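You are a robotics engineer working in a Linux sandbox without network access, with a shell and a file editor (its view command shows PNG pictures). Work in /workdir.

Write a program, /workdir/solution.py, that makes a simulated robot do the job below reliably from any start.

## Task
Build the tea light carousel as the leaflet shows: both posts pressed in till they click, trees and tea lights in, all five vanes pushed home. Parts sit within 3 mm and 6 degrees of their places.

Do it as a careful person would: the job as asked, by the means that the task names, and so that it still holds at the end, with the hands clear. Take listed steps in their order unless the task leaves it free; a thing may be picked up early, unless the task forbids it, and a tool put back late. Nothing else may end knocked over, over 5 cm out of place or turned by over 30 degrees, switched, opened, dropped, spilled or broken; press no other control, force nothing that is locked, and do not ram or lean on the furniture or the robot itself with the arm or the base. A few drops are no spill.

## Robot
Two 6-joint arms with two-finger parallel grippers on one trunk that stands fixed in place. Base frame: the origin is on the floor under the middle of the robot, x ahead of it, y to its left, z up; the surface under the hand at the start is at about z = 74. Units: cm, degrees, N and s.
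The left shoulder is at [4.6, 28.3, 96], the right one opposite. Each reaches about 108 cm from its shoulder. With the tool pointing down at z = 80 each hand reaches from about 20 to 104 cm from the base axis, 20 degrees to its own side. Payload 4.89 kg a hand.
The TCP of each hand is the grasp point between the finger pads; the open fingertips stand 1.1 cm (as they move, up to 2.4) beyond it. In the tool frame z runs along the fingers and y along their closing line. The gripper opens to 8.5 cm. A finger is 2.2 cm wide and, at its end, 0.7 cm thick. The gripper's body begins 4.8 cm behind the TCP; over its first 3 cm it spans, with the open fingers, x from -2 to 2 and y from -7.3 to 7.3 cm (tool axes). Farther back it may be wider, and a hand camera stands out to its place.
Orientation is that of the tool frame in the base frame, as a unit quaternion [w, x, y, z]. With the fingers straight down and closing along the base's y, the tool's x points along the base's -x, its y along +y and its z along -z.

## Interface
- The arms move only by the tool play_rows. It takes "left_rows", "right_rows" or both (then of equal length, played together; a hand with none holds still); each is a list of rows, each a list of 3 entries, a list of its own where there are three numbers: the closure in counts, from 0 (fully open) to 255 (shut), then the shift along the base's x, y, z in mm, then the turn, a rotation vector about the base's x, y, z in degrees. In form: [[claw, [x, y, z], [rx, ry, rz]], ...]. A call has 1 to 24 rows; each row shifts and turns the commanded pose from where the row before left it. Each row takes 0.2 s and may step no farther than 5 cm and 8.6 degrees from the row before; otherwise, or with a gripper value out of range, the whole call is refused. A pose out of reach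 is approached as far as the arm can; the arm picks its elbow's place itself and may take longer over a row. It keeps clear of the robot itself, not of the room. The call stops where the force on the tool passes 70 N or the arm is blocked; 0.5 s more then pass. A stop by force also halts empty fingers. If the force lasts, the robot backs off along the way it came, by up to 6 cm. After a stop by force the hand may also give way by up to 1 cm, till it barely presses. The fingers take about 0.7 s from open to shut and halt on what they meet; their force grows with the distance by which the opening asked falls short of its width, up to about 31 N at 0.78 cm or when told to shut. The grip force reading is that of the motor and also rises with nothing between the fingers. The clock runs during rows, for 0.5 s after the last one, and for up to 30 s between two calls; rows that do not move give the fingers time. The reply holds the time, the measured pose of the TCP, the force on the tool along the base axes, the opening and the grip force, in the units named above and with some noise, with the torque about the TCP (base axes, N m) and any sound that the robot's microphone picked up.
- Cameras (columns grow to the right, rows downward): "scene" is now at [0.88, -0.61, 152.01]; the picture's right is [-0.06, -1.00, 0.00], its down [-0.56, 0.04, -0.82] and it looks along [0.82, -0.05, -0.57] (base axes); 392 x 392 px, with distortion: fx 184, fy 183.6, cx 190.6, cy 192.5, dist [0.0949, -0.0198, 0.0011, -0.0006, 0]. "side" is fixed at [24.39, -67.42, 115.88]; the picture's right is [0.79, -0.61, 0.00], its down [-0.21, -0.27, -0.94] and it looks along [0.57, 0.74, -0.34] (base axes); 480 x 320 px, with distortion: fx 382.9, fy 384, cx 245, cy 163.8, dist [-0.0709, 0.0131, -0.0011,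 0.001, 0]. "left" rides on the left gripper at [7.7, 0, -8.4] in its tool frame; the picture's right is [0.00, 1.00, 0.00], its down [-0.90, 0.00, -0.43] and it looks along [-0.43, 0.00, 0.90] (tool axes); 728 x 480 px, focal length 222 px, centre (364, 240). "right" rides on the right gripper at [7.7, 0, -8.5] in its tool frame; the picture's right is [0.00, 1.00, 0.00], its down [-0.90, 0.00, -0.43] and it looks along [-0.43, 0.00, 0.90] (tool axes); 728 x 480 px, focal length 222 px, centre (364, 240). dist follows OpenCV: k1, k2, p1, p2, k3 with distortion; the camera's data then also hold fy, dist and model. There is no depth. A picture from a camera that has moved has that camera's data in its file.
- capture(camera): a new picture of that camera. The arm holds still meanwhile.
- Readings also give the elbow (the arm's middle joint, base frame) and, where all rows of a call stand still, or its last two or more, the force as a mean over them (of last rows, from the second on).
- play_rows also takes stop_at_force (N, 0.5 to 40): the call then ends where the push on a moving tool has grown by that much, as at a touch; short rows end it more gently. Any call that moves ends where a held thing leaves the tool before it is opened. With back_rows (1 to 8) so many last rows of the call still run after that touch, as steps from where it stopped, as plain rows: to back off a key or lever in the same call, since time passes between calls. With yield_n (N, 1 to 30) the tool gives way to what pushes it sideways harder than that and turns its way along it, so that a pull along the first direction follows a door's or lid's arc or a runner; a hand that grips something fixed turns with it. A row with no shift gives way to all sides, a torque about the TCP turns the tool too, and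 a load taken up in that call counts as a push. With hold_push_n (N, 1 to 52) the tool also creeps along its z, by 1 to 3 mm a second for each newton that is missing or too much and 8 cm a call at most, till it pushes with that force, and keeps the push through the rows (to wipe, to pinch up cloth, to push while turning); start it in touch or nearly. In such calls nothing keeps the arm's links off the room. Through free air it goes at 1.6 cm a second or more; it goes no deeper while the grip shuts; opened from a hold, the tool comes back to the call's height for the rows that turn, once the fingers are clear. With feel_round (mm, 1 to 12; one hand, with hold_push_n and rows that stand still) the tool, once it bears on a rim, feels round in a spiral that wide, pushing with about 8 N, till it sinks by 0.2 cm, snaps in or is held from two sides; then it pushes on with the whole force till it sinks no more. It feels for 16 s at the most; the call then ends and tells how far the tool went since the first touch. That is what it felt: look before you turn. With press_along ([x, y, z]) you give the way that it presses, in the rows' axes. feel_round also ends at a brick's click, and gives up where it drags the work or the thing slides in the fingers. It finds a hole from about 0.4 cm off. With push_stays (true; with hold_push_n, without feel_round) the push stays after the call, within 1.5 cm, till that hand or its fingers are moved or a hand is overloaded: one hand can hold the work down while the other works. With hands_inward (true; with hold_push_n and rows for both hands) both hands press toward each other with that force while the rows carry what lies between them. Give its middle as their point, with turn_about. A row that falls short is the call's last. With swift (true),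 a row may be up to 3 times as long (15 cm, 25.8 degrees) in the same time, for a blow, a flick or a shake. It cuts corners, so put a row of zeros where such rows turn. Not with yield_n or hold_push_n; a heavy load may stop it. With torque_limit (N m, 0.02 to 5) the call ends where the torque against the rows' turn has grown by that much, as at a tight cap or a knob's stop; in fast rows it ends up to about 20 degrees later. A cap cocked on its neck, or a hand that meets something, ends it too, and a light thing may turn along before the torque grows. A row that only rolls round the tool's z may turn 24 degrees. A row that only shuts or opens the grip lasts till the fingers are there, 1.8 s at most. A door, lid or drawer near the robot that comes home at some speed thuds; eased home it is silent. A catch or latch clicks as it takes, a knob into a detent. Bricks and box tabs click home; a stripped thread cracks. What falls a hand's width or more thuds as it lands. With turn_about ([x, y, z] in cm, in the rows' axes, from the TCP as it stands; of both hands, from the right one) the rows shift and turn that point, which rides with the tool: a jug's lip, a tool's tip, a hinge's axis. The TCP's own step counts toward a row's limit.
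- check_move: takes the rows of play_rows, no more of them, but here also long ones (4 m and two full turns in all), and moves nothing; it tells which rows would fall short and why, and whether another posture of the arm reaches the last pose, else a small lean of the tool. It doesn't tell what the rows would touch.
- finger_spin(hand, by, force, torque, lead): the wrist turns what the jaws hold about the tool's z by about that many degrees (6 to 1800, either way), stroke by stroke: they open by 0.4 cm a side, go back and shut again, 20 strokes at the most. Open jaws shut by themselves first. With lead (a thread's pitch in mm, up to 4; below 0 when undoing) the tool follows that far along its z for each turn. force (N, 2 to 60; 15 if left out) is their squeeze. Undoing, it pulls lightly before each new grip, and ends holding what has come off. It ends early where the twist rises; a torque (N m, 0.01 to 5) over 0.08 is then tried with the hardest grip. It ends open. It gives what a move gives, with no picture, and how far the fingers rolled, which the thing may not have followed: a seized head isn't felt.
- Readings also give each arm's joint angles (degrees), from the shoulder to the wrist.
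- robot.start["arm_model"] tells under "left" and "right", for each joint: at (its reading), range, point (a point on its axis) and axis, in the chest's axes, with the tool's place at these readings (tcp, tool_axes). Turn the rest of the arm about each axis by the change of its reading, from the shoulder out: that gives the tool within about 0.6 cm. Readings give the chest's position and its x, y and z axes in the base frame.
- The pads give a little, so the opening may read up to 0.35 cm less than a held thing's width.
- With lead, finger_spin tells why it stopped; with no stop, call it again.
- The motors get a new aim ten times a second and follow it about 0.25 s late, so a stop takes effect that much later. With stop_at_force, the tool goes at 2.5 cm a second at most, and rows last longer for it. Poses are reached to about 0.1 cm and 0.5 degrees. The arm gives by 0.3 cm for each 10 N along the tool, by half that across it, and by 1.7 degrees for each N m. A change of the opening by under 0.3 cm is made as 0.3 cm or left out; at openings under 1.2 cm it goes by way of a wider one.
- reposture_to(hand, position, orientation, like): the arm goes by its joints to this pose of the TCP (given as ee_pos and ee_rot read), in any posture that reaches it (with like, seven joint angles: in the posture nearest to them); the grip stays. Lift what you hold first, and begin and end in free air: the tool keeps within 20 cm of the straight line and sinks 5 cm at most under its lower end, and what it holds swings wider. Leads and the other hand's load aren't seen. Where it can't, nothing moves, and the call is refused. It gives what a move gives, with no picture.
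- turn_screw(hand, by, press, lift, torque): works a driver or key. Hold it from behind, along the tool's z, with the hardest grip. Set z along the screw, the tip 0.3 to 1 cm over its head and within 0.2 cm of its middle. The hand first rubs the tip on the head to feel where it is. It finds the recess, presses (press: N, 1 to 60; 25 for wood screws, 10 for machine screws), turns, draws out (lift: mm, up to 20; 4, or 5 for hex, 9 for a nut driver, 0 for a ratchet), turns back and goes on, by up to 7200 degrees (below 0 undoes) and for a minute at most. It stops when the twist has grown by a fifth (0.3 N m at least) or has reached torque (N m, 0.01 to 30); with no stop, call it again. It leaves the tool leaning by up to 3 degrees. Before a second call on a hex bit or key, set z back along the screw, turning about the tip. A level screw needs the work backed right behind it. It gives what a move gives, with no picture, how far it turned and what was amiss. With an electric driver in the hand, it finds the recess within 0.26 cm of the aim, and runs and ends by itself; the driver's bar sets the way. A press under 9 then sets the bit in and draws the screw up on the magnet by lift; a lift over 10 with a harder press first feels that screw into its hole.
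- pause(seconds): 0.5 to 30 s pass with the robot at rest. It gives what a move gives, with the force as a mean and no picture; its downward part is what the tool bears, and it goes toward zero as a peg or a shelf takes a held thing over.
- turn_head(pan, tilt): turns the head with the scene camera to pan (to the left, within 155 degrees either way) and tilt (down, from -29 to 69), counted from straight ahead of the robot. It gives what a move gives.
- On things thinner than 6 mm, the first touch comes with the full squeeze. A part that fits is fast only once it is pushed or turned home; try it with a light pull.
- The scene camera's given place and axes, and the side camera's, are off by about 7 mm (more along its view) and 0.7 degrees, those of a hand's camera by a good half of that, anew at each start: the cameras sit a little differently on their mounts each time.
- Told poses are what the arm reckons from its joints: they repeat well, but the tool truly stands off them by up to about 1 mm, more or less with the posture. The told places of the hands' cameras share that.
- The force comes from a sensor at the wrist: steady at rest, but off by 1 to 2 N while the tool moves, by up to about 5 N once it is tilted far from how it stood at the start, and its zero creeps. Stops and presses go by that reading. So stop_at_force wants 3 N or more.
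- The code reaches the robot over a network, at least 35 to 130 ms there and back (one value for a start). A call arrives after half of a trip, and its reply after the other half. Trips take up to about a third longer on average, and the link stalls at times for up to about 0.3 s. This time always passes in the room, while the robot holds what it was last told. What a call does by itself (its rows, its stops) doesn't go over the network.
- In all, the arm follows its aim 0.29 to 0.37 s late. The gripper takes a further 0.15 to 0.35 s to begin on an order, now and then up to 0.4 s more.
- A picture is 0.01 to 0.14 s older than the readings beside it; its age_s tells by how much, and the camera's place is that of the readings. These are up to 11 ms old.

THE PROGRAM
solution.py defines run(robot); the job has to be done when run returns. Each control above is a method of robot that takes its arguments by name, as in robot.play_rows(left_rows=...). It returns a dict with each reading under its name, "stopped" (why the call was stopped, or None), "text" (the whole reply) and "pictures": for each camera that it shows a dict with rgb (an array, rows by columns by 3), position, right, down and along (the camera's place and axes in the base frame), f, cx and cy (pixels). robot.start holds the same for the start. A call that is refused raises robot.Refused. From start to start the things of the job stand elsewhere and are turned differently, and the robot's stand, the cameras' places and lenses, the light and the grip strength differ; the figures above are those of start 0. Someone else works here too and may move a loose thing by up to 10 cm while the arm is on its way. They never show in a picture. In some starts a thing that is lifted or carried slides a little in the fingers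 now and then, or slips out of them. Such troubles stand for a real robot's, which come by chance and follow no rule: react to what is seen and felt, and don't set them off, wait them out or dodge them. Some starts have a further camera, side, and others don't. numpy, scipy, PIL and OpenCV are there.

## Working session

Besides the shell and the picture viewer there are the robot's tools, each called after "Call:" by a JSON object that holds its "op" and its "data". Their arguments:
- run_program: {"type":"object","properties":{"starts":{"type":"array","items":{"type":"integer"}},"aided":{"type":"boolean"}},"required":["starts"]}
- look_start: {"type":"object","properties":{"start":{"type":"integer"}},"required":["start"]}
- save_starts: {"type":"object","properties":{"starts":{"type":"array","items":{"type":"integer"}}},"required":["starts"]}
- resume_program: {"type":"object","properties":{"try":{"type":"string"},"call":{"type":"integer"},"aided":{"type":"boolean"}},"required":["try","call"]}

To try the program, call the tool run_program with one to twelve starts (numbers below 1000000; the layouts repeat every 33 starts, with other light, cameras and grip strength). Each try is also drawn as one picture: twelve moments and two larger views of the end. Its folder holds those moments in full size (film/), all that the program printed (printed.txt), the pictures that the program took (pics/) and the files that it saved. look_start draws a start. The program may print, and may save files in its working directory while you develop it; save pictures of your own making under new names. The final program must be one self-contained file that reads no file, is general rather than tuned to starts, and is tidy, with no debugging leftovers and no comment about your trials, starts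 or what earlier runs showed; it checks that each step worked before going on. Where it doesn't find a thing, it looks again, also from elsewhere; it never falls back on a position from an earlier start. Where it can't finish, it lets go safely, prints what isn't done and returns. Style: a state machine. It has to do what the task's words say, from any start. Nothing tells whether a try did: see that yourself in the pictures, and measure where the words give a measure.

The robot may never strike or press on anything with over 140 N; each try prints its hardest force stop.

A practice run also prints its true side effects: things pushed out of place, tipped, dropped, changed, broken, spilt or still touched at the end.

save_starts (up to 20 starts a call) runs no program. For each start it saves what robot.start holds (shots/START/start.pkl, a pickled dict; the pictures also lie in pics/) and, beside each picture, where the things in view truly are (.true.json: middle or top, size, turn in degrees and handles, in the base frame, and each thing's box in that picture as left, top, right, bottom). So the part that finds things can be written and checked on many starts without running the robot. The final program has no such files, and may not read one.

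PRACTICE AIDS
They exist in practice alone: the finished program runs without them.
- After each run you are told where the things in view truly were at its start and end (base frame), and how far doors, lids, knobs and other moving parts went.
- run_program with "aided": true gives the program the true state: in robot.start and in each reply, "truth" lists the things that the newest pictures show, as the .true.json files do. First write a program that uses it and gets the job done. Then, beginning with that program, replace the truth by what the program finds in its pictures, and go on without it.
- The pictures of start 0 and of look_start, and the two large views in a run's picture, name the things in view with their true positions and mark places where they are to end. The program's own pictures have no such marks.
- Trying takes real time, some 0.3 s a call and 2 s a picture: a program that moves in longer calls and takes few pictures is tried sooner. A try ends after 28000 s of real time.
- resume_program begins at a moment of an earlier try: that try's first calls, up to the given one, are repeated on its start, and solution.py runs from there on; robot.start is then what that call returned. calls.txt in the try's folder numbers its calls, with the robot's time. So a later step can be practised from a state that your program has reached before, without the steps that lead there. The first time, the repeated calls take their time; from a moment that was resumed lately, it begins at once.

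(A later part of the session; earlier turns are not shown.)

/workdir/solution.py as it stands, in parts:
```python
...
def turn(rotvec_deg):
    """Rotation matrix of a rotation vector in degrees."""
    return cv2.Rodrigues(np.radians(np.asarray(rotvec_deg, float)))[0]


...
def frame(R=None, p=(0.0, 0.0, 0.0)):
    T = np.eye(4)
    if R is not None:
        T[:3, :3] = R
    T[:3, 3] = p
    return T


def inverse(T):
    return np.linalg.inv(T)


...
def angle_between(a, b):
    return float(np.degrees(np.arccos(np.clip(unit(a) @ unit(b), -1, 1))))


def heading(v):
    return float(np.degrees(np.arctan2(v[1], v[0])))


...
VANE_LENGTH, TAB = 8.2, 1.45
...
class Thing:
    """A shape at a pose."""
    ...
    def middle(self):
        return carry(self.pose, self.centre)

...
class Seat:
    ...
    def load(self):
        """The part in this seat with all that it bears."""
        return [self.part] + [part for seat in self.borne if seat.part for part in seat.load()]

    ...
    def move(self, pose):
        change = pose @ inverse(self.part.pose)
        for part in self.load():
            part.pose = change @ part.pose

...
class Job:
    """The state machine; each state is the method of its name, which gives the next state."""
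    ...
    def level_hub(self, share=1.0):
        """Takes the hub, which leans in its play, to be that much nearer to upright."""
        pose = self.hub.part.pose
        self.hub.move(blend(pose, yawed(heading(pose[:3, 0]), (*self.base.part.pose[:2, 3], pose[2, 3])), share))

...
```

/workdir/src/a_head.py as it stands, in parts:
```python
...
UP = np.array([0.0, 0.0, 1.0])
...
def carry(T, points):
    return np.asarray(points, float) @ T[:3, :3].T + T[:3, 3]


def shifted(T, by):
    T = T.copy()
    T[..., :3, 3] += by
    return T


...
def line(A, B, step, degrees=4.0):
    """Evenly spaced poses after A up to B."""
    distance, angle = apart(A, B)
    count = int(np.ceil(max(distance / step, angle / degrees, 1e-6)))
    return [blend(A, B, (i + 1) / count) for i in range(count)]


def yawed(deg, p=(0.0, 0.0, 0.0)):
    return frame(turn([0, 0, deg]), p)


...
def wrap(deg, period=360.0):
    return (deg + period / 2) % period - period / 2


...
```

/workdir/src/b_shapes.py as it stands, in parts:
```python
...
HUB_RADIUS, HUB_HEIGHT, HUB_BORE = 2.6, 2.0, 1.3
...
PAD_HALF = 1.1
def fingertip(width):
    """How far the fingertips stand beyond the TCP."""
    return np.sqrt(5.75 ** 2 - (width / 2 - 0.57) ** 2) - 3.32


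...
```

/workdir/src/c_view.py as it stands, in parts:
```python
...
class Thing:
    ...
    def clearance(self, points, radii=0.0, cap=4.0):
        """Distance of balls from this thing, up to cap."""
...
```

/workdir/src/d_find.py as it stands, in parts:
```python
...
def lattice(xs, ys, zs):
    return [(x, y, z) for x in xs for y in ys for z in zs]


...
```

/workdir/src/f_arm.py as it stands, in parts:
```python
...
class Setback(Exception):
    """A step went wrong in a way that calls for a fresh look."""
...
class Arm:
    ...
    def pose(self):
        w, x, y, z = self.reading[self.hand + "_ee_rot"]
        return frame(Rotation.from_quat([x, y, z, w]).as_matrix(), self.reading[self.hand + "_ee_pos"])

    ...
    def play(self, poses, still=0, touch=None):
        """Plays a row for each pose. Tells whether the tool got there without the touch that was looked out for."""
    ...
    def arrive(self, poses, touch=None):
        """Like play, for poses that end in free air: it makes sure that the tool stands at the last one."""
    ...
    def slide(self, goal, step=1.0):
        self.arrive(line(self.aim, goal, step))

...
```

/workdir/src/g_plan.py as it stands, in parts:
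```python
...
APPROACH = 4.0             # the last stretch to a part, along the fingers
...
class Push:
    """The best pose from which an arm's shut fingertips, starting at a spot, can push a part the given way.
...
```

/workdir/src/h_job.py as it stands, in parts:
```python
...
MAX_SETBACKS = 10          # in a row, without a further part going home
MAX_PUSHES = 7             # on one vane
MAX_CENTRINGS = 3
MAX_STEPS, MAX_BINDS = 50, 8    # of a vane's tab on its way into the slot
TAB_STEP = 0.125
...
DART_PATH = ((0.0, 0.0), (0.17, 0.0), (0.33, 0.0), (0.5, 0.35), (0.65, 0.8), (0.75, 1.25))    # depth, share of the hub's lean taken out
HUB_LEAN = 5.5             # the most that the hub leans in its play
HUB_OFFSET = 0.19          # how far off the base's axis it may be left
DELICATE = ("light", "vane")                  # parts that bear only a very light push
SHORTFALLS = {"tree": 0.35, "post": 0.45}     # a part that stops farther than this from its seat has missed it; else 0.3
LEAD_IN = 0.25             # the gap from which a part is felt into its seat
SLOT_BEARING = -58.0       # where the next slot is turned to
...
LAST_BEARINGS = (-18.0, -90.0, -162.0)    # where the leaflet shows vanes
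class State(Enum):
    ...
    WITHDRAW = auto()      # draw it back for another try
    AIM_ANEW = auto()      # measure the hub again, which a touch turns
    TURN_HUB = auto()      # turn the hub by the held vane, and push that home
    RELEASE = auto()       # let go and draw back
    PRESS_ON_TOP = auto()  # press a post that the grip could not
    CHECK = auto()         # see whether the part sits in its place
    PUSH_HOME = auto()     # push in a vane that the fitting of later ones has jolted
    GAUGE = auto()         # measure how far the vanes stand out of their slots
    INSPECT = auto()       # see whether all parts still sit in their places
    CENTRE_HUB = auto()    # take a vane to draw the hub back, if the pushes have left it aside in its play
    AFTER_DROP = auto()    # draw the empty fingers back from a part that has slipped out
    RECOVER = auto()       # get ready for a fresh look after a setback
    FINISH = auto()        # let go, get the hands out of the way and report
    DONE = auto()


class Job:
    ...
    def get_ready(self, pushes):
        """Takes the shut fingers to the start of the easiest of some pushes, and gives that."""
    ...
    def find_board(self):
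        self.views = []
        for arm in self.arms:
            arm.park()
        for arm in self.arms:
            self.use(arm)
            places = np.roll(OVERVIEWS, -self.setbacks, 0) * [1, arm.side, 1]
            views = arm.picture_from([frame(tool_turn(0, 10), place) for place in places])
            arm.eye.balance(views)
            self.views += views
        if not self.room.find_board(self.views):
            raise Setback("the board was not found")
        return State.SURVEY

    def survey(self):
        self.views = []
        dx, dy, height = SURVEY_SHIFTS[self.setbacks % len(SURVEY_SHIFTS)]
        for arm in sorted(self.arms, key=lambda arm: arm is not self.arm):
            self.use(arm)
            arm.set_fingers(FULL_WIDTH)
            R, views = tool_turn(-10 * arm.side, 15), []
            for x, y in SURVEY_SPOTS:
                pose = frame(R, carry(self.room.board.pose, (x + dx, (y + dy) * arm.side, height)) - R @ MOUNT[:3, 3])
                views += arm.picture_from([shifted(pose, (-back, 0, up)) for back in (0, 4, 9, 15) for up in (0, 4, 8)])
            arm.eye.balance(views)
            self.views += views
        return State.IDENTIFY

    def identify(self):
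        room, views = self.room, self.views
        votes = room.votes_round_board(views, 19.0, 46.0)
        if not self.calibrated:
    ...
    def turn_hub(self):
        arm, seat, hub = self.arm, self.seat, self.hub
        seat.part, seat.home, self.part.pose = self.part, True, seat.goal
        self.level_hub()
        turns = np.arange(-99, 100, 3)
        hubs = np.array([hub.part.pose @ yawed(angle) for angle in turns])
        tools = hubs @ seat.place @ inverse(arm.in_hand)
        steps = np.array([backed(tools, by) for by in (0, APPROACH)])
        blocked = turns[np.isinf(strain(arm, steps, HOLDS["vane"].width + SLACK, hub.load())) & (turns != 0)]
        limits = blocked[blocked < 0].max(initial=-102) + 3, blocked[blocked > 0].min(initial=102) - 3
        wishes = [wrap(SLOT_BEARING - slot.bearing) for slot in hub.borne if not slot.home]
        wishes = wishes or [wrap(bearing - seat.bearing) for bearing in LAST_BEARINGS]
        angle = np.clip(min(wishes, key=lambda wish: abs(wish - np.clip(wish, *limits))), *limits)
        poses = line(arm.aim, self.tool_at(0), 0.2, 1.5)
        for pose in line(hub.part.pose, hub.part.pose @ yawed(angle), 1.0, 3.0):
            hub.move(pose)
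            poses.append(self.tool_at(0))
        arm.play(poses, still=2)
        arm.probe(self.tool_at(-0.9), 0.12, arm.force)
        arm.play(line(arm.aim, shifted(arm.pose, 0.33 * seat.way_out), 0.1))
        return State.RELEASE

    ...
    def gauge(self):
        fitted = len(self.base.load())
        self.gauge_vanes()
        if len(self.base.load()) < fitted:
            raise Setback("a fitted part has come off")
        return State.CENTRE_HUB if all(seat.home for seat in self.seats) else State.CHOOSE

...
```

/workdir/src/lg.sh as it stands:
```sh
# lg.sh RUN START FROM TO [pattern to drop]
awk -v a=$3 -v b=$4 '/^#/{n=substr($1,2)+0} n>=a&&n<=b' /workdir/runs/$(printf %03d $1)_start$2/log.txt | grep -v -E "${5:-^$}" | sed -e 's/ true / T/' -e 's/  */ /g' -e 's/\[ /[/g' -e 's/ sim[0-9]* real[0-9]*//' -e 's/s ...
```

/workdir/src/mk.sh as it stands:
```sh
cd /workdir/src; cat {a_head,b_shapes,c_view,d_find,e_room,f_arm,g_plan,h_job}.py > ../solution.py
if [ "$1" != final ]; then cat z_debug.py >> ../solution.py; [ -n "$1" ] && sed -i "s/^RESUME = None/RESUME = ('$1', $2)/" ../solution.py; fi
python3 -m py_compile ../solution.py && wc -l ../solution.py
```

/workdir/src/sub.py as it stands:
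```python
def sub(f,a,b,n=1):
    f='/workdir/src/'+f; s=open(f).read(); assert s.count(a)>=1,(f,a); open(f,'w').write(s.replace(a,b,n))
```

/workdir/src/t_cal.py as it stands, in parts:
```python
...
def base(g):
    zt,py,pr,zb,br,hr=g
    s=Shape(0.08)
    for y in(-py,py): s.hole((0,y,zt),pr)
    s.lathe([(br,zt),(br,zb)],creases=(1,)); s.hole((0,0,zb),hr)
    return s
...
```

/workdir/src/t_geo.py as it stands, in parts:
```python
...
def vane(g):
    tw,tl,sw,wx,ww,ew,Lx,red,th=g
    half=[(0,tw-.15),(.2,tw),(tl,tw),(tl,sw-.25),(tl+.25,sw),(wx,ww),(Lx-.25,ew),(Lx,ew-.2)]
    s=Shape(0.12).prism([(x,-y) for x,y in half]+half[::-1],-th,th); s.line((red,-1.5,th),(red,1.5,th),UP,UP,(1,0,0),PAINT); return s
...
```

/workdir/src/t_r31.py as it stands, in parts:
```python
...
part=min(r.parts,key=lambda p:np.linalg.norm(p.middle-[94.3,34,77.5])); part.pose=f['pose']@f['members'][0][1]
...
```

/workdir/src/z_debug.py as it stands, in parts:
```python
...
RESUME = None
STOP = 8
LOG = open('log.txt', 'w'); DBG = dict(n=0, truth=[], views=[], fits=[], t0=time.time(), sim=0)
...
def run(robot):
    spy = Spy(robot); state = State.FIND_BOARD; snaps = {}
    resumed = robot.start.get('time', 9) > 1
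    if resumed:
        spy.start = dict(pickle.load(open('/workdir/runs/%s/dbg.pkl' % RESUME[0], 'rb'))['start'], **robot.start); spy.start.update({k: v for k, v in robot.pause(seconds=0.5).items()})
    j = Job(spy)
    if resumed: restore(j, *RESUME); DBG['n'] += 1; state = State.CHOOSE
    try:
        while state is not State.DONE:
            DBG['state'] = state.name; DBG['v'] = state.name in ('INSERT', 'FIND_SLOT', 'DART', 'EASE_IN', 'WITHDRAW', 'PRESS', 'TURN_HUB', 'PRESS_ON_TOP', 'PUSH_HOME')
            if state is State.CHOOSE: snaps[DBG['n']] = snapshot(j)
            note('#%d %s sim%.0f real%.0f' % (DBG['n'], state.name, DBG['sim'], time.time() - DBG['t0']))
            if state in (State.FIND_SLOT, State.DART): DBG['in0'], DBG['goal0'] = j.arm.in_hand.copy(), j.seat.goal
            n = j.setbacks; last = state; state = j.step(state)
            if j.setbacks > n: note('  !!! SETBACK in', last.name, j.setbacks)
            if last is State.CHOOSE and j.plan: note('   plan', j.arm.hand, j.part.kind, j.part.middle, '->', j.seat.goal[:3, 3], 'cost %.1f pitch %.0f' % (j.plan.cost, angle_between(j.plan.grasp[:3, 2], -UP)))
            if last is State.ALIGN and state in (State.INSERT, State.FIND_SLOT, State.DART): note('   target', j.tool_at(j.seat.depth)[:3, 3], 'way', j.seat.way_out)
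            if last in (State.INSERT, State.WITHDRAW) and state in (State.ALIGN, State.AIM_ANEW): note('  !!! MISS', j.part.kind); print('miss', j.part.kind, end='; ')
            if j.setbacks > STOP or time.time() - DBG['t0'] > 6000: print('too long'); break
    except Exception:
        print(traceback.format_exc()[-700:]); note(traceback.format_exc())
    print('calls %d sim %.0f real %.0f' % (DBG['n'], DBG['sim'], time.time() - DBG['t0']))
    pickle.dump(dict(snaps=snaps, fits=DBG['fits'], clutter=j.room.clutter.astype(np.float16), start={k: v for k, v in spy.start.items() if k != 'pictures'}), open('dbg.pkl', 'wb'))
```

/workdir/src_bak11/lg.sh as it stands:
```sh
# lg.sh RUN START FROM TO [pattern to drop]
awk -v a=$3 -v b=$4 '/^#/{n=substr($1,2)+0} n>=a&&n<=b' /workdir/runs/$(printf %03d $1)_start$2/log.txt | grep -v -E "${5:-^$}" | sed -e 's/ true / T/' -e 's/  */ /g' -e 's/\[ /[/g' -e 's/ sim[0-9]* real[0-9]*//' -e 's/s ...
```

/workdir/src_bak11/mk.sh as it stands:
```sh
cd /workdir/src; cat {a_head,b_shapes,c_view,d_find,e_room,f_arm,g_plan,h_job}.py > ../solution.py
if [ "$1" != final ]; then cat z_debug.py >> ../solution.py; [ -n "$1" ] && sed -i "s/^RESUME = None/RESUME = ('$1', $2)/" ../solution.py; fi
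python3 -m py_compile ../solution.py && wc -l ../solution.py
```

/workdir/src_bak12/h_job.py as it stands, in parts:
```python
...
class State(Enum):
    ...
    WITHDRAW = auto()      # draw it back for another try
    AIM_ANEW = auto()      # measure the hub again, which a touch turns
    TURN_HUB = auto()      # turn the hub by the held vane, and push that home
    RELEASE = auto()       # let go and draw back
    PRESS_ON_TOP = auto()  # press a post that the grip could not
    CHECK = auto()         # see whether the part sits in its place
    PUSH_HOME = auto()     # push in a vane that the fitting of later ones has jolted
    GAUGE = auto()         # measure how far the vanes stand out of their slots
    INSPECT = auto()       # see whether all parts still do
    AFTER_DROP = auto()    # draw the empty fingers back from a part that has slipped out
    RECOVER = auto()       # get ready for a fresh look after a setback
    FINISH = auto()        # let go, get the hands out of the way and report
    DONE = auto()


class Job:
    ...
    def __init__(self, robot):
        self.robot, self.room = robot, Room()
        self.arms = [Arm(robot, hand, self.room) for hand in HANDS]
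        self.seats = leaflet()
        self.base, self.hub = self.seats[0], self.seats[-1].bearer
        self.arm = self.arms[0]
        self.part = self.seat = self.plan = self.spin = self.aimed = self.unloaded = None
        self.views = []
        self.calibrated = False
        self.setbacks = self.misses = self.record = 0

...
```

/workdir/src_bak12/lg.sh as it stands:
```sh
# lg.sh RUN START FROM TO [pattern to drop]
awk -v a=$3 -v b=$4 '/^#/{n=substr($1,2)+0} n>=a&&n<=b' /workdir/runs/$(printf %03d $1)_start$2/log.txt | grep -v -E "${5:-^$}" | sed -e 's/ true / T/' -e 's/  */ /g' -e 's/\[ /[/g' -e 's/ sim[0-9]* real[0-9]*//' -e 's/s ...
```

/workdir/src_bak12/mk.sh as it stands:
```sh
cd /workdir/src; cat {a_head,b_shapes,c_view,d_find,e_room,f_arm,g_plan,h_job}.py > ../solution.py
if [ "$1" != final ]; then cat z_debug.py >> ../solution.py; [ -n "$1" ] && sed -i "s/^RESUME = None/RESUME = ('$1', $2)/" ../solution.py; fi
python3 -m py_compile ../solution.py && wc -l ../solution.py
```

```bash
cd /workdir/src; cp ../src_bak12/h_job.py h_job.py; cat > /tmp/ed.py <<'EOF'
from sub import sub
f='h_job.py'
sub(f,'''MAX_PUSHES = 7             # on one vane
''','''MAX_PUSHES = 7             # on one vane
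MAX_NUDGES = 4             # of the hub
''')
sub(f,'''HUB_LEAN = 5.5             # the most that the hub leans in its play
''','''HUB_LEAN = 5.5             # the most that the hub leans in its play
HUB_OFFSET = 0.19          # how far off the base's axis it may be left
VANE_GAP = 48.0            # the angle from a vane to where the fingertips can reach the hub's rim
SHUT_TIPS = lattice(np.linspace(-PAD_HALF, PAD_HALF, 9), np.linspace(-0.72, 0.72, 7), fingertip(0) - np.linspace(0, 1, 11))
''')
sub(f,'''    INSPECT = auto()       # see whether all parts still do
''','''    INSPECT = auto()       # see whether all parts still sit in their places
    CENTRE_HUB = auto()    # nudge the hub back to the middle, if the pushes have left it aside in its play
''')
sub(f,'''self.setbacks = self.misses = self.record = 0''','''self.setbacks = self.misses = self.record = self.nudges = 0''')
sub(f,'''            raise Setback("a fitted part has come off")
        return State.FINISH if all''','''            raise Setback("a fitted part has come off")
        return State.CENTRE_HUB if all''')
sub(f,'''            return State.SURVEY
        return State.FINISH if all(seat.home for seat in self.seats) else State.CHOOSE
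''','''            return State.SURVEY
        return State.CENTRE_HUB if all(seat.home for seat in self.seats) else State.CHOOSE

    def centre_hub(self):
        hub = self.hub.part
        off = (hub.middle - self.base.part.pose[:3, 3]) * [1, 1, 0]
        if np.linalg.norm(off) < HUB_OFFSET or self.nudges == MAX_NUDGES:
            return State.FINISH
        self.nudges += 1
        out = max((yawed(seat.bearing + VANE_GAP)[:3, 0] for seat in self.hub.borne), key=lambda way: way @ off)
        pushes = [Push(arm, hub, hub.middle + (HUB_RADIUS + 1.9) * out + 0.55 * UP, -1.9 * out) for arm in self.arms]
        start, arm = self.get_ready(pushes).tool, self.arm
        poses = line(start, shifted(start, -2.2 * out), 0.02)
        touch = poses[np.argmax([hub.clearance(carry(pose, SHUT_TIPS)).min() < 0 for pose in poses])]
        arm.slide(shifted(touch, 0.4 * out), 0.3)
        arm.play(line(arm.aim, shifted(arm.aim, (touch - arm.pose)[:3, 3] - (off @ out) * out), 0.1), still=2)
        arm.arrive(line(arm.aim, start, 0.3) + line(start, shifted(start, APPROACH * UP), 1.0))
        return State.GAUGE
''')
sub(f,'''wishes = wishes or [wrap(bearing - seat.bearing) for bearing in LAST_BEARINGS]''','''wishes = wishes or sorted((wrap(bearing - seat.bearing) for bearing in LAST_BEARINGS), key=abs)''')
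EOF
PYTHONPATH=. python3 /tmp/ed.py && bash mk.sh; diff ../src_bak12/h_job.py h_job.py | head -5; cat t_push.py; cat t_r31.py | head -20; grep -n "def lattice" -A4 a_head.py;  grep -n "def line" -A8 a_head.py
```

```text
2589 ../solution.py
7a8
> MAX_NUDGES = 4             # of the hub
22a24,26
> HUB_OFFSET = 0.19          # how far off the base's axis it may be left
> VANE_GAP = 48.0            # the angle from a vane to where the fingertips can reach the hub's rim
src=open('/workdir/src/t_plan.py').read()
exec(src[:src.index('def desc')])
for s in range(32):
    room,arms=world(s); seats=leaflet(); seats[0].part=room.parts[0]; room.parts=room.parts[:1]
    for x in seats[1:]:
        x.part=Thing(x.kind,x.rest); room.parts.append(x.part)
    out='%d %s'%(s,room.parts[0].pose[:2,3].round(0))
    if room.parts[0].pose[0,3]<85.5 and abs(room.parts[0].pose[1,3])<8: print(out,end='; '); continue
    hub=seats[-1].bearer; hub.move(hub.part.pose@yawed(-90-seats[-1].bearing))
    for x in seats[-5:]:
        P=[Push(a,x,carry(x.part.pose,(VANE_LENGTH+3,0,0)),-3*x.way_out) for a in arms]; p=min(P,key=lambda p:p.cost)
        out+=' | %.0f %s %.1f p%.0f a%.0f'%(x.bearing,p.arm.hand[0],p.cost,angle_between(p.tool[:3,2],-UP),angle_between(p.tool[:3,2],x.way_out)-90)
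    print('\n'+out)
import sys,pickle,numpy as np
exec(open('/workdir/solution.py').read().split('# ---- development wrapper')[0])
np.set_printoptions(suppress=True,precision=2,linewidth=200)
D=pickle.load(open('/workdir/runs/059_start31/dbg.pkl','rb')); d=D['snaps'][137]
class R: start=D['start']; Refused=KeyError
j=Job(R); r=j.room
r.table, r.table_edge, b, r.clutter_corner = d['room']; r.board = Thing('board', b); r.clutter = D['clutter'].astype(np.float32); r.parts = [Thing(k, T) for k, T in d['parts']]
for s, (i, h) in zip(j.seats, d['seats']): s.part = None if i is None else r.parts[i]; s.home = h
f=D['fits'][71]; tool=f['views'][0][2]; arm=j.arms[0]; arm.aim=tool
part=min(r.parts,key=lambda p:np.linalg.norm(p.middle-[94.3,34,77.5])); part.pose=f['pose']@f['members'][0][1]
arm.held=part; arm.in_hand=inverse(tool)@part.pose; j.part=part; j.seat=j.seats[3]
print(tool); print(arm.kinematics.solve(tool))
names=['table','clutter','side','board']+[p.kind for p in r.others(part)]
def show(T,tag):
    q,re,g=arm.judge(np.array([T]),2.2,load=part); print(tag,'reach %.1f'%re[0],' '.join('%s %.2f'%(n,x) for n,x in zip(names,g[:,0]) if x<3))
show(tool,'now')
for up in (1,2,4,8,14,21): show(shifted(tool,up*UP),'up%d'%up)
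for b in (2,4,6,9,12): show(backed(tool,b),'back%d'%b)
for y in (2,4,8,12): show(shifted(tool,(0,y,0)),'y%d'%y)
for s in j.seats[2:4]:
71:def line(A, B, step, degrees=4.0):
72-    """Evenly spaced poses after A up to B."""
73-    distance, angle = apart(A, B)
74-    count = int(np.ceil(max(distance / step, angle / degrees, 1e-6)))
75-    return [blend(A, B, (i + 1) / count) for i in range(count)]
76-
77-
78-def yawed(deg, p=(0.0, 0.0, 0.0)):
79-    return frame(turn([0, 0, deg]), p)
```

```bash
cd /workdir/src; cat > t_nudge.py <<'EOF'
import sys,pickle,time,numpy as np
exec(open('/workdir/solution.py').read().split('# ---- development wrapper')[0])
np.set_printoptions(suppress=True,precision=2,linewidth=200)
class Fake:
    Refused=KeyError
    def __init__(s,start): s.start=start; s.T={}; s.path=[]
    def play_rows(s,**k):
        h='left' if 'left_rows' in k else 'right'; T=s.T[h]
        for c,p,r in k[h+'_rows']:
            T=frame(turn(r)@T[:3,:3],T[:3,3]+np.array(p)/10); s.path.append(T)
        s.T[h]=T; x,y,z,w=Rotation.from_matrix(T[:3,:3]).as_quat()
        return {h+'_ee_pos':T[:3,3],h+'_ee_rot':[w,x,y,z],h+'_width':max(8.5-c/30,0),h+'_force':[0,0,0],'text':'','stopped':None}
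def exact(vane,pts):
    l=carry(inverse(vane.pose),pts); half=np.array([(0, 0.47), (0.2, 0.6), (TAB, 0.6), (TAB+.001, 0.93), (TAB + 0.25, 1.18), (4.47, 1.8), (7.95, 1.79), (VANE_LENGTH, 1.59)])
    g=np.stack([np.maximum(l[:,0]-VANE_LENGTH,-l[:,0]),np.abs(l[:,1])-np.interp(l[:,0],*half.T),np.abs(l[:,2])-0.15],1)
    return np.linalg.norm(np.maximum(g,0),axis=1).min()
for run in sys.argv[1:]:
  D=pickle.load(open('/workdir/runs/%s/dbg.pkl'%run,'rb')); d=D['snaps'][max(D['snaps'])]
  for k in range(5):
    R=Fake(D['start']); j=Job(R); r=j.room
    r.table, r.table_edge, b, r.clutter_corner = d['room']; r.board = Thing('board', b); r.clutter = D['clutter'].astype(np.float32); r.parts = [Thing(k_, T.copy()) for k_, T in d['parts']]
    for s, (i, h) in zip(j.seats, d['seats']): s.part = None if i is None else r.parts[i]; s.home = h
    for a,x in zip(j.arms,d['arms']):
        a.eye.mount, a.eye.cast, a.claw, a.aim = x; R.T[a.hand]=a.aim; a.play([],still=1)
    j.arm=j.arms[d['arm']]; j.level_hub(); j.hub.move(j.hub.part.pose@yawed(int(run[-2:])*7%30-15))
    off=-0.35*yawed(j.hub.borne[k].bearing)[:3,0]; j.hub.move(shifted(j.hub.part.pose,off)); R.path=[]; t=time.time()
    try: st=j.centre_hub()
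    except Setback as e: print(run,k,'off %.0f'%heading(off),'SETBACK',e); continue
    hub=j.hub.part; near=[T for T in R.path if np.linalg.norm(T[:3,3]-hub.middle)<12]
    gv=min(exact(s.part,carry(T,SHUT_TIPS)) for T in near for s in j.hub.borne)
    deep=min(near,key=lambda T:hub.clearance(carry(T,SHUT_TIPS)).min()); pts=carry(deep,SHUT_TIPS)
    low=pts[pts[:,2]<hub.middle[2]+0.9]; rad=np.linalg.norm((low-hub.middle)[:,:2],axis=1); c=low[rad.argmin()]-hub.middle
    print(run,j.base.part.pose[:2,3].round(),'off %4.0f'%heading(off),j.arm.hand[0],'pitch %.0f'%angle_between(deep[:3,2],-UP),'vane gap %.2f'%gv,'pen %.2f'%(HUB_RADIUS-rad.min()),'z %.2f low %.2f'%(c[2],low[:,2].min()-hub.middle[2]),'dir %.0f'%wrap(heading(c)-heading(off)),'%.1fs'%(time.time()-t))
EOF
python3 t_nudge.py 062_start1001 062_start1005 062_start1010 062_start1027 060_start137 059_start121 059_start122
```

```text
062_start1001 [84.  5.] off   18 l pitch 30 vane gap 0.77 pen 0.36 z 0.55 low 0.55 dir 12 0.7s
062_start1001 [84.  5.] off   90 l pitch 0 vane gap 0.30 pen 0.35 z 0.55 low 0.55 dir 13 0.6s
062_start1001 [84.  5.] off  162 l pitch 30 vane gap 0.80 pen 0.35 z 0.69 low 0.55 dir 16 0.7s
062_start1001 [84.  5.] off -126 l pitch 20 vane gap 0.51 pen 0.34 z 0.82 low 0.55 dir 16 0.8s
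062_start1001 [84.  5.] off  -54 r pitch 20 vane gap 0.58 pen 0.33 z 0.83 low 0.55 dir 10 0.7s
062_start1005 [89. -5.] off  151 r pitch 20 vane gap 0.48 pen 0.33 z 0.83 low 0.55 dir 7 0.7s
062_start1005 [89. -5.] off -137 r pitch 30 vane gap 0.73 pen 0.34 z 0.69 low 0.55 dir 16 0.6s
062_start1005 [89. -5.] off  -65 r pitch 20 vane gap 0.52 pen 0.34 z 0.82 low 0.55 dir 16 0.4s
062_start1005 [89. -5.] off    7 l pitch 45 vane gap 0.84 pen 0.32 z 0.83 low 0.55 dir 19 0.5s
062_start1005 [89. -5.] off   79 r pitch 30 vane gap 0.77 pen 0.34 z 0.55 low 0.55 dir 12 0.5s
062_start1010 [84.  0.] off   12 l pitch 30 vane gap 0.76 pen 0.36 z 0.90 low 0.55 dir 15 0.6s
062_start1010 [84.  0.] off   84 r pitch 30 vane gap 0.79 pen 0.36 z 0.69 low 0.55 dir 8 0.9s
062_start1010 [84.  0.] off  156 r pitch 0 vane gap 0.29 pen 0.36 z 0.55 low 0.55 dir 11 1.0s
062_start1010 [84.  0.] off -132 r pitch 30 vane gap 0.79 pen 0.36 z 0.55 low 0.55 dir 12 0.9s
062_start1010 [84.  0.] off  -60 r pitch 20 vane gap 0.65 pen 0.34 z 0.83 low 0.55 dir 9 0.6s
062_start1027 [84. -5.] off   12 l pitch 30 vane gap 0.77 pen 0.34 z 0.90 low 0.55 dir 15 0.7s
062_start1027 [84. -5.] off   84 r pitch 30 vane gap 0.76 pen 0.35 z 0.69 low 0.55 dir 8 0.9s
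062_start1027 [84. -5.] off  156 r pitch 0 vane gap 0.31 pen 0.35 z 0.55 low 0.55 dir 11 0.9s
062_start1027 [84. -5.] off -132 r pitch 20 vane gap 0.67 pen 0.36 z 0.55 low 0.55 dir 12 0.9s
062_start1027 [84. -5.] off  -60 r pitch 20 vane gap 0.65 pen 0.34 z 0.83 low 0.55 dir 9 0.6s
060_start137 [ 84. -10.] off  -48 r pitch 10 vane gap 0.25 pen 0.34 z 0.88 low 0.55 dir 17 0.6s
060_start137 [ 84. -10.] off   24 r pitch 20 vane gap 0.41 pen 0.34 z 0.83 low 0.55 dir 14 0.7s
060_start137 [ 84. -10.] off   96 r pitch 10 vane gap 0.33 pen 0.36 z 0.64 low 0.55 dir 11 0.8s
060_start137 [ 84. -10.] off  168 r pitch 10 vane gap 0.22 pen 0.36 z 0.55 low 0.55 dir 12 0.6s
060_start137 [ 84. -10.] off -120 r pitch 10 vane gap 0.37 pen 0.35 z 0.85 low 0.55 dir 11 0.5s
059_start121 [84.  0.] off  -40 r pitch 30 vane gap 0.75 pen 0.35 z 0.72 low 0.55 dir 10 0.5s
059_start121 [84.  0.] off   32 l pitch 20 vane gap 0.47 pen 0.34 z 0.83 low 0.55 dir 7 0.5s
059_start121 [84.  0.] off  104 l pitch 30 vane gap 0.74 pen 0.35 z 0.90 low 0.55 dir 16 0.7s
059_start121 [84.  0.] off  176 l pitch 20 vane gap 0.63 pen 0.34 z 0.82 low 0.55 dir 16 0.8s
059_start121 [84.  0.] off -112 l pitch 20 vane gap 0.56 pen 0.34 z 0.83 low 0.55 dir 10 0.6s
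059_start122 [89. 10.] off  -68 l pitch 30 vane gap 0.71 pen 0.36 z 0.90 low 0.55 dir 8 0.5s
059_start122 [89. 10.] off    4 l pitch 30 vane gap 0.80 pen 0.35 z 0.90 low 0.55 dir 17 0.6s
059_start122 [89. 10.] off   76 l pitch 30 vane gap 0.73 pen 0.35 z 0.72 low 0.55 dir 14 0.5s
059_start122 [89. 10.] off  148 l pitch 20 vane gap 0.71 pen 0.35 z 0.72 low 0.55 dir 11 0.6s
059_start122 [89. 10.] off -140 l pitch 20 vane gap 0.60 pen 0.34 z 0.83 low 0.55 dir 10 0.6s
```

```bash
cd /workdir/src; grep -n "MISS light" ../runs/062_start1014/log.txt | head -30 | cut -d: -f1 | tr '\n' ' '; echo; awk '/^#/{printf "%s%s ", $1, $2}' ../runs/062_start1014/log.txt | sed -e 's/#//g' | cut -c1-2200; echo; cat t_ins.py
```

```text
215 224 233 243 252 261 270 279 288 298 307 316 325 366 376 387 397 
0FIND_BOARD 7SURVEY 32IDENTIFY 32CALIBRATE 64IDENTIFY 64CHOOSE 64AIM 68FIND 72PICK 78TRANSPORT 79ALIGN 81INSERT 85ALIGN 87INSERT 89RELEASE 92CHECK 96CHOOSE 97FIND 102PICK 108TRANSPORT 111ALIGN 113INSERT 115RELEASE 118CHOOSE 121AIM 125FIND 129PICK 136TRANSPORT 137ALIGN 139INSERT 143ALIGN 145INSERT 149ALIGN 151INSERT 155ALIGN 157INSERT 161ALIGN 163INSERT 167ALIGN 169INSERT 173ALIGN 175INSERT 178RELEASE 181CHECK 185CHOOSE 186AIM 190FIND 194PICK 200TRANSPORT 201ALIGN 203INSERT 206RELEASE 209CHECK 213CHOOSE 216AIM 220FIND 224PICK 230TRANSPORT 231ALIGN 233INSERT 237ALIGN 239INSERT 242ALIGN 244INSERT 247ALIGN 249INSERT 253ALIGN 255INSERT 258ALIGN 260INSERT 263ALIGN 265INSERT 268ALIGN 270INSERT 273ALIGN 275INSERT 278ALIGN 280INSERT 284ALIGN 286INSERT 289ALIGN 291INSERT 294ALIGN 296INSERT 299ALIGN 301INSERT 309RELEASE 312CHECK 316CHOOSE 316AIM 320FIND 324PICK 330TRANSPORT 331ALIGN 333INSERT 336ALIGN 338INSERT 342ALIGN 344INSERT 348ALIGN 350INSERT 354ALIGN 356INSERT 363RELEASE 366CHECK 370CHOOSE 371AIM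 375FIND 381PICK 387TRANSPORT 388ALIGN 390INSERT 394ALIGN 396INSERT 398PRESS 403RELEASE 406CHECK 406CHOOSE 406AIM 410FIND 414PICK 420TRANSPORT 421ALIGN 423INSERT 427ALIGN 429INSERT 433ALIGN 435INSERT 437PRESS 443RELEASE 446CHECK 446CHOOSE 447AIM 452FIND 456PICK 462TRANSPORT 463ALIGN 465INSERT 467RELEASE 470CHECK 474CHOOSE 475AIM 480FIND 484PICK 490TRANSPORT 491ALIGN 493INSERT 497ALIGN 499INSERT 503RELEASE 506CHECK 510CHOOSE 511AIM 515FIND 519PICK 525TRANSPORT 526ALIGN 528INSERT 532ALIGN 534INSERT 538ALIGN 540INSERT 542RELEASE 545CHECK 549CHOOSE 549AIM 553FIND 557PICK 563TRANSPORT 564ALIGN 566FIND_SLOT 574EASE_IN 581TURN_HUB 586RELEASE 589CHECK 593CHOOSE 593AIM 597FIND 601PICK 607TRANSPORT 608ALIGN 610FIND_SLOT 617WITHDRAW 618AIM_ANEW 622TRANSPORT 623ALIGN 625FIND_SLOT 629WITHDRAW 630AIM_ANEW 634TRANSPORT 635ALIGN 637FIND_SLOT 648EASE_IN 658TURN_HUB 663RELEASE 666CHECK 670GAUGE 674CHOOSE 674AIM 678FIND 682PICK 688TRANSPORT 689ALIGN 691FIND_SLOT 699EASE_IN 710TURN_HUB 716RELEASE 719CHECK 723CHOOSE 723AIM 727FIND 731PICK 737TRANSPORT 738ALIGN 740FIND_SLOT 749EASE_IN 757TURN_HUB 763RELEASE 766CHECK 770CHOOSE 770AIM 774FIND 778PICK 784TRANSPORT 785ALIGN 787DART 789EASE_IN 797TURN

import re,sys,numpy as np
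def nums(s): return np.array([float(x) for x in re.findall(r'-?\d+\.?\d*',s)])
kind=sys.argv[3]; L=open('/workdir/runs/%03d_start%s/log.txt'%(int(sys.argv[1]),sys.argv[2])).read().split('\n')
cur=None;st=None;rows=[]
for l in L:
    m=re.match(r'\s+plan (\w+) (\w+) ',l)
    if m:
        cur=m[2]
        if cur==kind: print('PLAN',m[1])
    if cur!=kind: continue
    m=re.match(r'#(\d+) (\w+)',l)
    if m:
        if st=='INSERT' and rows:
            P=np.array([r[0] for r in rows]); d=(P-tg)@way; i=d.argmin(); off=P[i]-tg
            side=np.cross([0,0,1],way) if abs(way[2])<0.5 else np.array([0,1,0])
            print('  #%s %s | %s | depth %.2f off z%.2f s%.2f %s F%s -> %s'%(n,est,bear,-d[i],(off-way*d[i])[2],off@side,(off-way*d[i]).round(2) if abs(way[2])>0.5 else '',(rows[i][1]-rows[0][1]).round(1),m[2]))
        st=m[2]; n=m[1]; rows=[]
    m=re.search(r'f\d+ (fit|best) (\S+) v\S+ s(\S+) \[(.*?)\] t(\S+) y(\S+) d.*true \[(.*?)\] t(\S+)',l)
    if m and st=='ALIGN':
        s='s%s e%s t%s/%s'%(m[3],(nums(m[4])-nums(m[7])).round(2),m[5],m[8])
        if m[1]=='fit': est=s; bear=''
        else: bear=s
    m=re.match(r'\s+target \[(.*?)\] way \[(.*?)\]',l)
    if m: tg,way=nums(m[1]),nums(m[2])
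    m=re.match(r'\s+#\d+ [lr] \d+ \[(.*?)\] \[(.*?)\]',l)
    if m and st=='INSERT': rows.append((nums(m[1]),nums(m[2])))
```

```bash
cd /workdir/src; python3 t_ins.py 62 1014 light | cut -c1-190; for k in tree post hub; do python3 t_ins.py 62 1014 $k | cut -c1-190; done; bash lg.sh 62 1014 213 240 '' 170
```

```text
PLAN right
  #233 s0.74 e[0.04 0.01 0.16] t0.4/3 |  | depth -0.20 off z0.00 s0.04 [-0.02  0.04  0.  ] F[ 0.5 -0.3  1.9] -> ALIGN
  #239 s0.75 e[0.19 0.04 0.18] t0.4/2 |  | depth -0.23 off z0.00 s-0.02 [ 0.04 -0.02  0.  ] F[ 0.6 -0.2  1.8] -> ALIGN
  #244 s0.81 e[0.24 0.06 0.18] t0.5/2 |  | depth -0.28 off z0.00 s0.05 [-0.2   0.05  0.  ] F[ 0.3 -0.2  2.3] -> ALIGN
  #249 s0.81 e[ 0.23 -0.01  0.22] t0.2/1 |  | depth -0.11 off z0.00 s-0.10 [ 0.18 -0.1   0.  ] F[ 1.  -0.8  1.3] -> ALIGN
  #255 s0.78 e[0.18 0.02 0.24] t0.6/2 |  | depth -0.23 off z0.00 s0.13 [-0.04  0.13  0.  ] F[0.3 0.  2.1] -> ALIGN
  #260 s0.76 e[ 0.22 -0.02  0.2 ] t0.2/2 |  | depth -0.26 off z0.00 s-0.07 [-0.05 -0.07  0.  ] F[0. 0. 0.] -> ALIGN
  #265 s0.82 e[0.29 0.01 0.2 ] t0.2/1 |  | depth -0.25 off z0.00 s0.03 [-0.29  0.03  0.  ] F[0. 0. 0.] -> ALIGN
  #270 s0.82 e[0.2  0.   0.16] t0.2/1 |  | depth -0.25 off z0.00 s0.12 [-0.1   0.12  0.  ] F[-0.  -0.3  1.3] -> ALIGN
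  #275 s0.82 e[ 0.28 -0.01  0.23] t0.3/1 |  | depth -0.26 off z0.00 s-0.07 [-0.14 -0.07  0.  ] F[ 0.1 -0.2  2.2] -> ALIGN
  #280 s0.81 e[0.31 0.06 0.17] t0.3/1 |  | depth -0.16 off z0.00 s0.06 [0.19 0.06 0.  ] F[ 0.5 -0.7  2.1] -> ALIGN
  #286 s0.72 e[0.24 0.08 0.18] t0.6/3 |  | depth -0.27 off z0.00 s-0.18 [ 0.12 -0.18  0.  ] F[0. 0. 0.] -> ALIGN
  #291 s0.83 e[0.28 0.04 0.18] t0.6/1 |  | depth -0.27 off z0.00 s0.18 [-0.21  0.18  0.  ] F[ 0.2 -0.6  2. ] -> ALIGN
  #296 s0.83 e[ 0.33 -0.02  0.13] t0.2/1 |  | depth -0.27 off z0.00 s-0.09 [-0.29 -0.09  0.  ] F[0. 0. 0.] -> ALIGN
  #301 s0.82 e[0.32 0.02 0.19] t0.6/1 |  | depth 0.34 off z0.00 s-0.04 [ 0.36 -0.04  0.  ] F[-0.6 -0.4  0.6] -> RELEASE
PLAN right
  #333 s0.60 e[0.   0.03 0.33] t0.5/2 | s0.88 e[ 0.03  0.04 -0.07] t0.0/0 | depth -0.22 off z0.00 s0.09 [0.23 0.09 0.  ] F[-0.8  0.4  1.4] -> ALIGN
  #338 s0.86 e[0.04 0.08 0.37] t0.2/2 | s0.87 e[ 0.03  0.06 -0.06] t0.1/0 | depth -0.16 off z0.00 s0.09 [0.28 0.09 0.  ] F[-1.7  0.4  1.9] -> ALIGN
  #344 s0.63 e[0.02 0.12 0.26] t0.6/7 | s0.86 e[ 0.03  0.06 -0.06] t0.1/0 | depth -0.20 off z0.00 s0.03 [0.13 0.03 0.  ] F[0.9 0.3 1.1] -> ALIGN
  #350 s0.77 e[0.22 0.11 0.24] t0.6/0 | s0.86 e[ 0.02  0.06 -0.06] t0.1/0 | depth -0.13 off z0.00 s0.06 [0.42 0.06 0.  ] F[-0.5 -0.1  1.9] -> ALIGN
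  #356 s0.83 e[0.16 0.12 0.27] t0.4/4 | s0.87 e[ 0.05  0.03 -0.06] t0.1/0 | depth 0.28 off z0.00 s0.16 [0.26 0.16 0.  ] F[0.3 0.6 1.6] -> RELEASE
PLAN left
  #113 s0.79 e[ 0.    0.1  -0.14] t99.3/99 |  | depth -0.00 off z0.00 s-0.02 [-0.03 -0.02  0.  ] F[0.5 0.  0.6] -> RELEASE
PLAN right
  #139 s0.64 e[-0.01  0.02  0.01] t0.6/0 | s0.73 e[ 0.04  0.14 -0.03] t0.4/0 | depth 0.10 off z-0.00 s0.25 [-0.09  0.25 -0.  ] F[0.2 0.4 2. ] -> ALIGN
  #145 s0.72 e[ 0.07 -0.14  0.07] t0.4/1 | s0.77 e[ 0.02  0.14 -0.04] t0.4/0 | depth 0.06 off z-0.00 s0.35 [-0.04  0.35 -0.  ] F[0.5 1.1 2.2] -> ALIGN
  #151 s0.74 e[ 0.03 -0.14  0.1 ] t0.5/0 | s0.75 e[-0.01  0.18 -0.03] t0.4/0 | depth 0.24 off z-0.00 s0.00 [-0.01  0.   -0.  ] F[0.4 0.4 0.6] -> ALIGN
  #157 s0.72 e[ 0.08 -0.06  0.1 ] t0.4/1 | s0.75 e[ 0.01  0.17 -0.03] t0.4/0 | depth 0.09 off z-0.00 s0.47 [-0.03  0.47 -0.  ] F[ 0.2 -0.2  1.3] -> ALIGN
  #163 s0.73 e[ 0.03 -0.14  0.02] t0.7/0 | s0.76 e[ 0.02  0.16 -0.04] t0.4/0 | depth 0.07 off z-0.00 s0.26 [-0.16  0.26 -0.  ] F[-0.8  1.9  1.6] -> ALIGN
  #169 s0.75 e[ 0.07 -0.11  0.11] t0.6/0 | s0.76 e[ 0.02  0.18 -0.03] t0.4/0 | depth 0.02 off z0.00 s0.24 [0.05 0.24 0.  ] F[-0.3  0.7  2. ] -> ALIGN
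  #175 s0.74 e[ 0.06 -0.12  0.02] t0.4/1 | s0.75 e[ 0.02  0.14 -0.03] t0.4/0 | depth 0.22 off z0.00 s-0.03 [-0.   -0.03  0.  ] F[ 1.  -0.1  0.5] -> RELEASE
PLAN left
  #203 s0.83 e[ 0.03  0.17 -0.17] t0.4/2 | s0.77 e[ 0.02  0.16 -0.19] t0.3/0 | depth 0.71 off z0.00 s-0.14 [ 0.06 -0.14  0.  ] F[ 0.1 -0.3  1.1] -> RELEASE
PLAN left
  #390 s0.88 e[ 0.04  0.21 -0.26] t0.4/0 | s0.82 e[-0.01  0.17 -0.19] t0.1/0 | depth -0.04 off z0.00 s0.02 [-0.06  0.02  0.  ] F[0.3 0.4 0.9] -> ALIGN
  #396 s0.89 e[-0.02  0.22 -0.21] t0.5/1 | s0.84 e[-0.03  0.18 -0.19] t0.1/0 | depth 1.01 off z0.00 s-0.07 [ 0.07 -0.07  0.  ] F[-0.  -0.5  0.8] -> PRESS
PLAN left
  #423 s0.87 e[-0.03  0.11 -0.23] t0.3/0 | s0.85 e[ 0.04  0.15 -0.19] t0.1/0 | depth -0.04 off z0.00 s-0.06 [ 0.15 -0.06  0.  ] F[ 0.1 -0.3  0.9] -> ALIGN
  #429 s0.87 e[ 0.03  0.19 -0.23] t0.4/0 | s0.86 e[ 0.03  0.14 -0.19] t0.1/0 | depth -0.07 off z0.00 s-0.03 [ 0.25 -0.03  0.  ] F[-0.2  0.2  0.8] -> ALIGN
  #435 s0.87 e[-0.01  0.1  -0.16] t0.1/0 | s0.86 e[ 0.02  0.14 -0.19] t0.1/0 | depth 1.04 off z0.00 s-0.02 [ 0.01 -0.02  0.  ] F[0.3 0.1 1.5] -> PRESS
PLAN right
  #528 s0.83 e[-0.03  0.03 -0.06] t0.6/1 |  | depth -0.17 off z0.00 s0.21 [0.14 0.21 0.  ] F[0.  0.4 2. ] -> ALIGN
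  #534 s0.83 e[ 0.    0.05 -0.05] t0.2/0 |  | depth -0.17 off z0.00 s0.33 [0.25 0.33 0.  ] F[ 0.1 -0.3  1. ] -> ALIGN
  #540 s0.83 e[ 0.    0.02 -0.07] t0.4/0 |  | depth 1.11 off z0.00 s0.09 [0.1  0.09 0.  ] F[ 0.2 -0.2  1.2] -> RELEASE
#213 CHOOSE  plan right light [83.46 -42.99 75.49] -> [82.04 -4.89 76.87] cost 0.8 pitch 30
#216 AIM  f86 best base v[218, 220] s0.85 [88.89 -4.86 76.34] t0.1 y0 d[-0.05 -0.01 0.12] r0.1 
#220 FIND  f87 settle light v[222, 224] s0.85 [83.51 -43.14 75.57] t21.1 y-90 d[0.05 -0.15 0.08] r2.9 T[83.4 -43.1 75.4] t20 y-2.0
#224 PICK  f88 fit light v[226] s0.84 [83.55 -43.12 75.55] t21.0 y-90 d[0.04 0.02 -0.02] r0.2 T[83.4 -43.1 75.4] t20 y-2.0
 f89 fit light v[222, 224, 226] s0.84 [83.52 -43.13 75.57] t21.0 y-90 d[0.01 0.01 -0. ] r0.2 T[83.4 -43.1 75.4] t20 y-2.0
 f90 fit light v[230] s0.80 [83.54 -43.16 77.95] t21.3 y-90 d[0.13 -0.16 0.11] r0.2 T[83.4 -43. 77.8] t21 y-1.0
 SLIP 0.23 0.2 [83.54 -43.16 77.95] t21.3 T[83.4 -43. 77.8] t21 y-1.0
#230 TRANSPORT #231 ALIGN  f91 fit light v[233] s0.74 [81.84 -4.89 79.36] t0.4 y-60 d[0.1 -0.04 0.13] r0.1 T[81.8 -4.9 79.2] t3 y29.0
 f92 best base v[233] s0.84 [88.9 -4.87 76.35] t0.1 y0 d[0.02 -0.01 0. ] r0.1 
 target [81.32 -4.75 80.5 ] way [-0. -0. 1.]
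#233 INSERT  #234 r 5 [81.32, -4.7, 80.81] [0.98, -0.31, -0.25] w 3.81 
 #235 r 3 [81.3, -4.71, 80.75] [0.86, -0.55, 0.45] w 3.81 
 #236 r 3 [81.3, -4.71, 80.7] [1.46, -0.64, 1.66] w 3.81 
 #237 r 5 [81.27, -4.71, 81.56] [0.48, -0.86, -1.03] w 3.81 
 !!! MISS light
#237 ALIGN  f93 fit light v[239] s0.75 [81.99 -4.96 79.38] t0.4 y-60 d[0.16 -0.03 0.18] r0.2 T[81.8 -5. 79.2] t2 y28.0
 f94 best base v[239] s0.84 [88.93 -4.89 76.34] t0.1 y0 d[0.05 -0.03 0. ] r0.1 
 target [81.23 -4.77 80.42] way [-0. -0. 1.]
#239 INSERT  #240 r 5 [81.25, -4.79, 80.68] [0.48, -1.55, -0.58] w 3.81 
 #241 r 3 [81.27, -4.79, 80.65] [1.05, -1.77, 1.18] w 3.75 
 #242 r 5 [81.32, -4.79, 81.53] [0.41, -0.86, -0.88] w 3.75 
 !!! MISS light
```

```bash
cd /workdir/src; sed -i 's/^STOP = 8$/STOP = 8\nHUB_OFFSET = 0.08; MAX_NUDGES = 3/' z_debug.py; sed -i "s/'PRESS_ON_TOP', 'PUSH_HOME')/'PRESS_ON_TOP', 'PUSH_HOME', 'CENTRE_HUB')/" z_debug.py; bash mk.sh; grep -n "HUB_OFFSET" ../solution.py
```

```text
2590 ../solution.py
1654:HUB_OFFSET = 0.19          # how far off the base's axis it may be left
2430:        if np.linalg.norm(off) < HUB_OFFSET or self.nudges == MAX_NUDGES:
2496:HUB_OFFSET = 0.08; MAX_NUDGES = 3
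```

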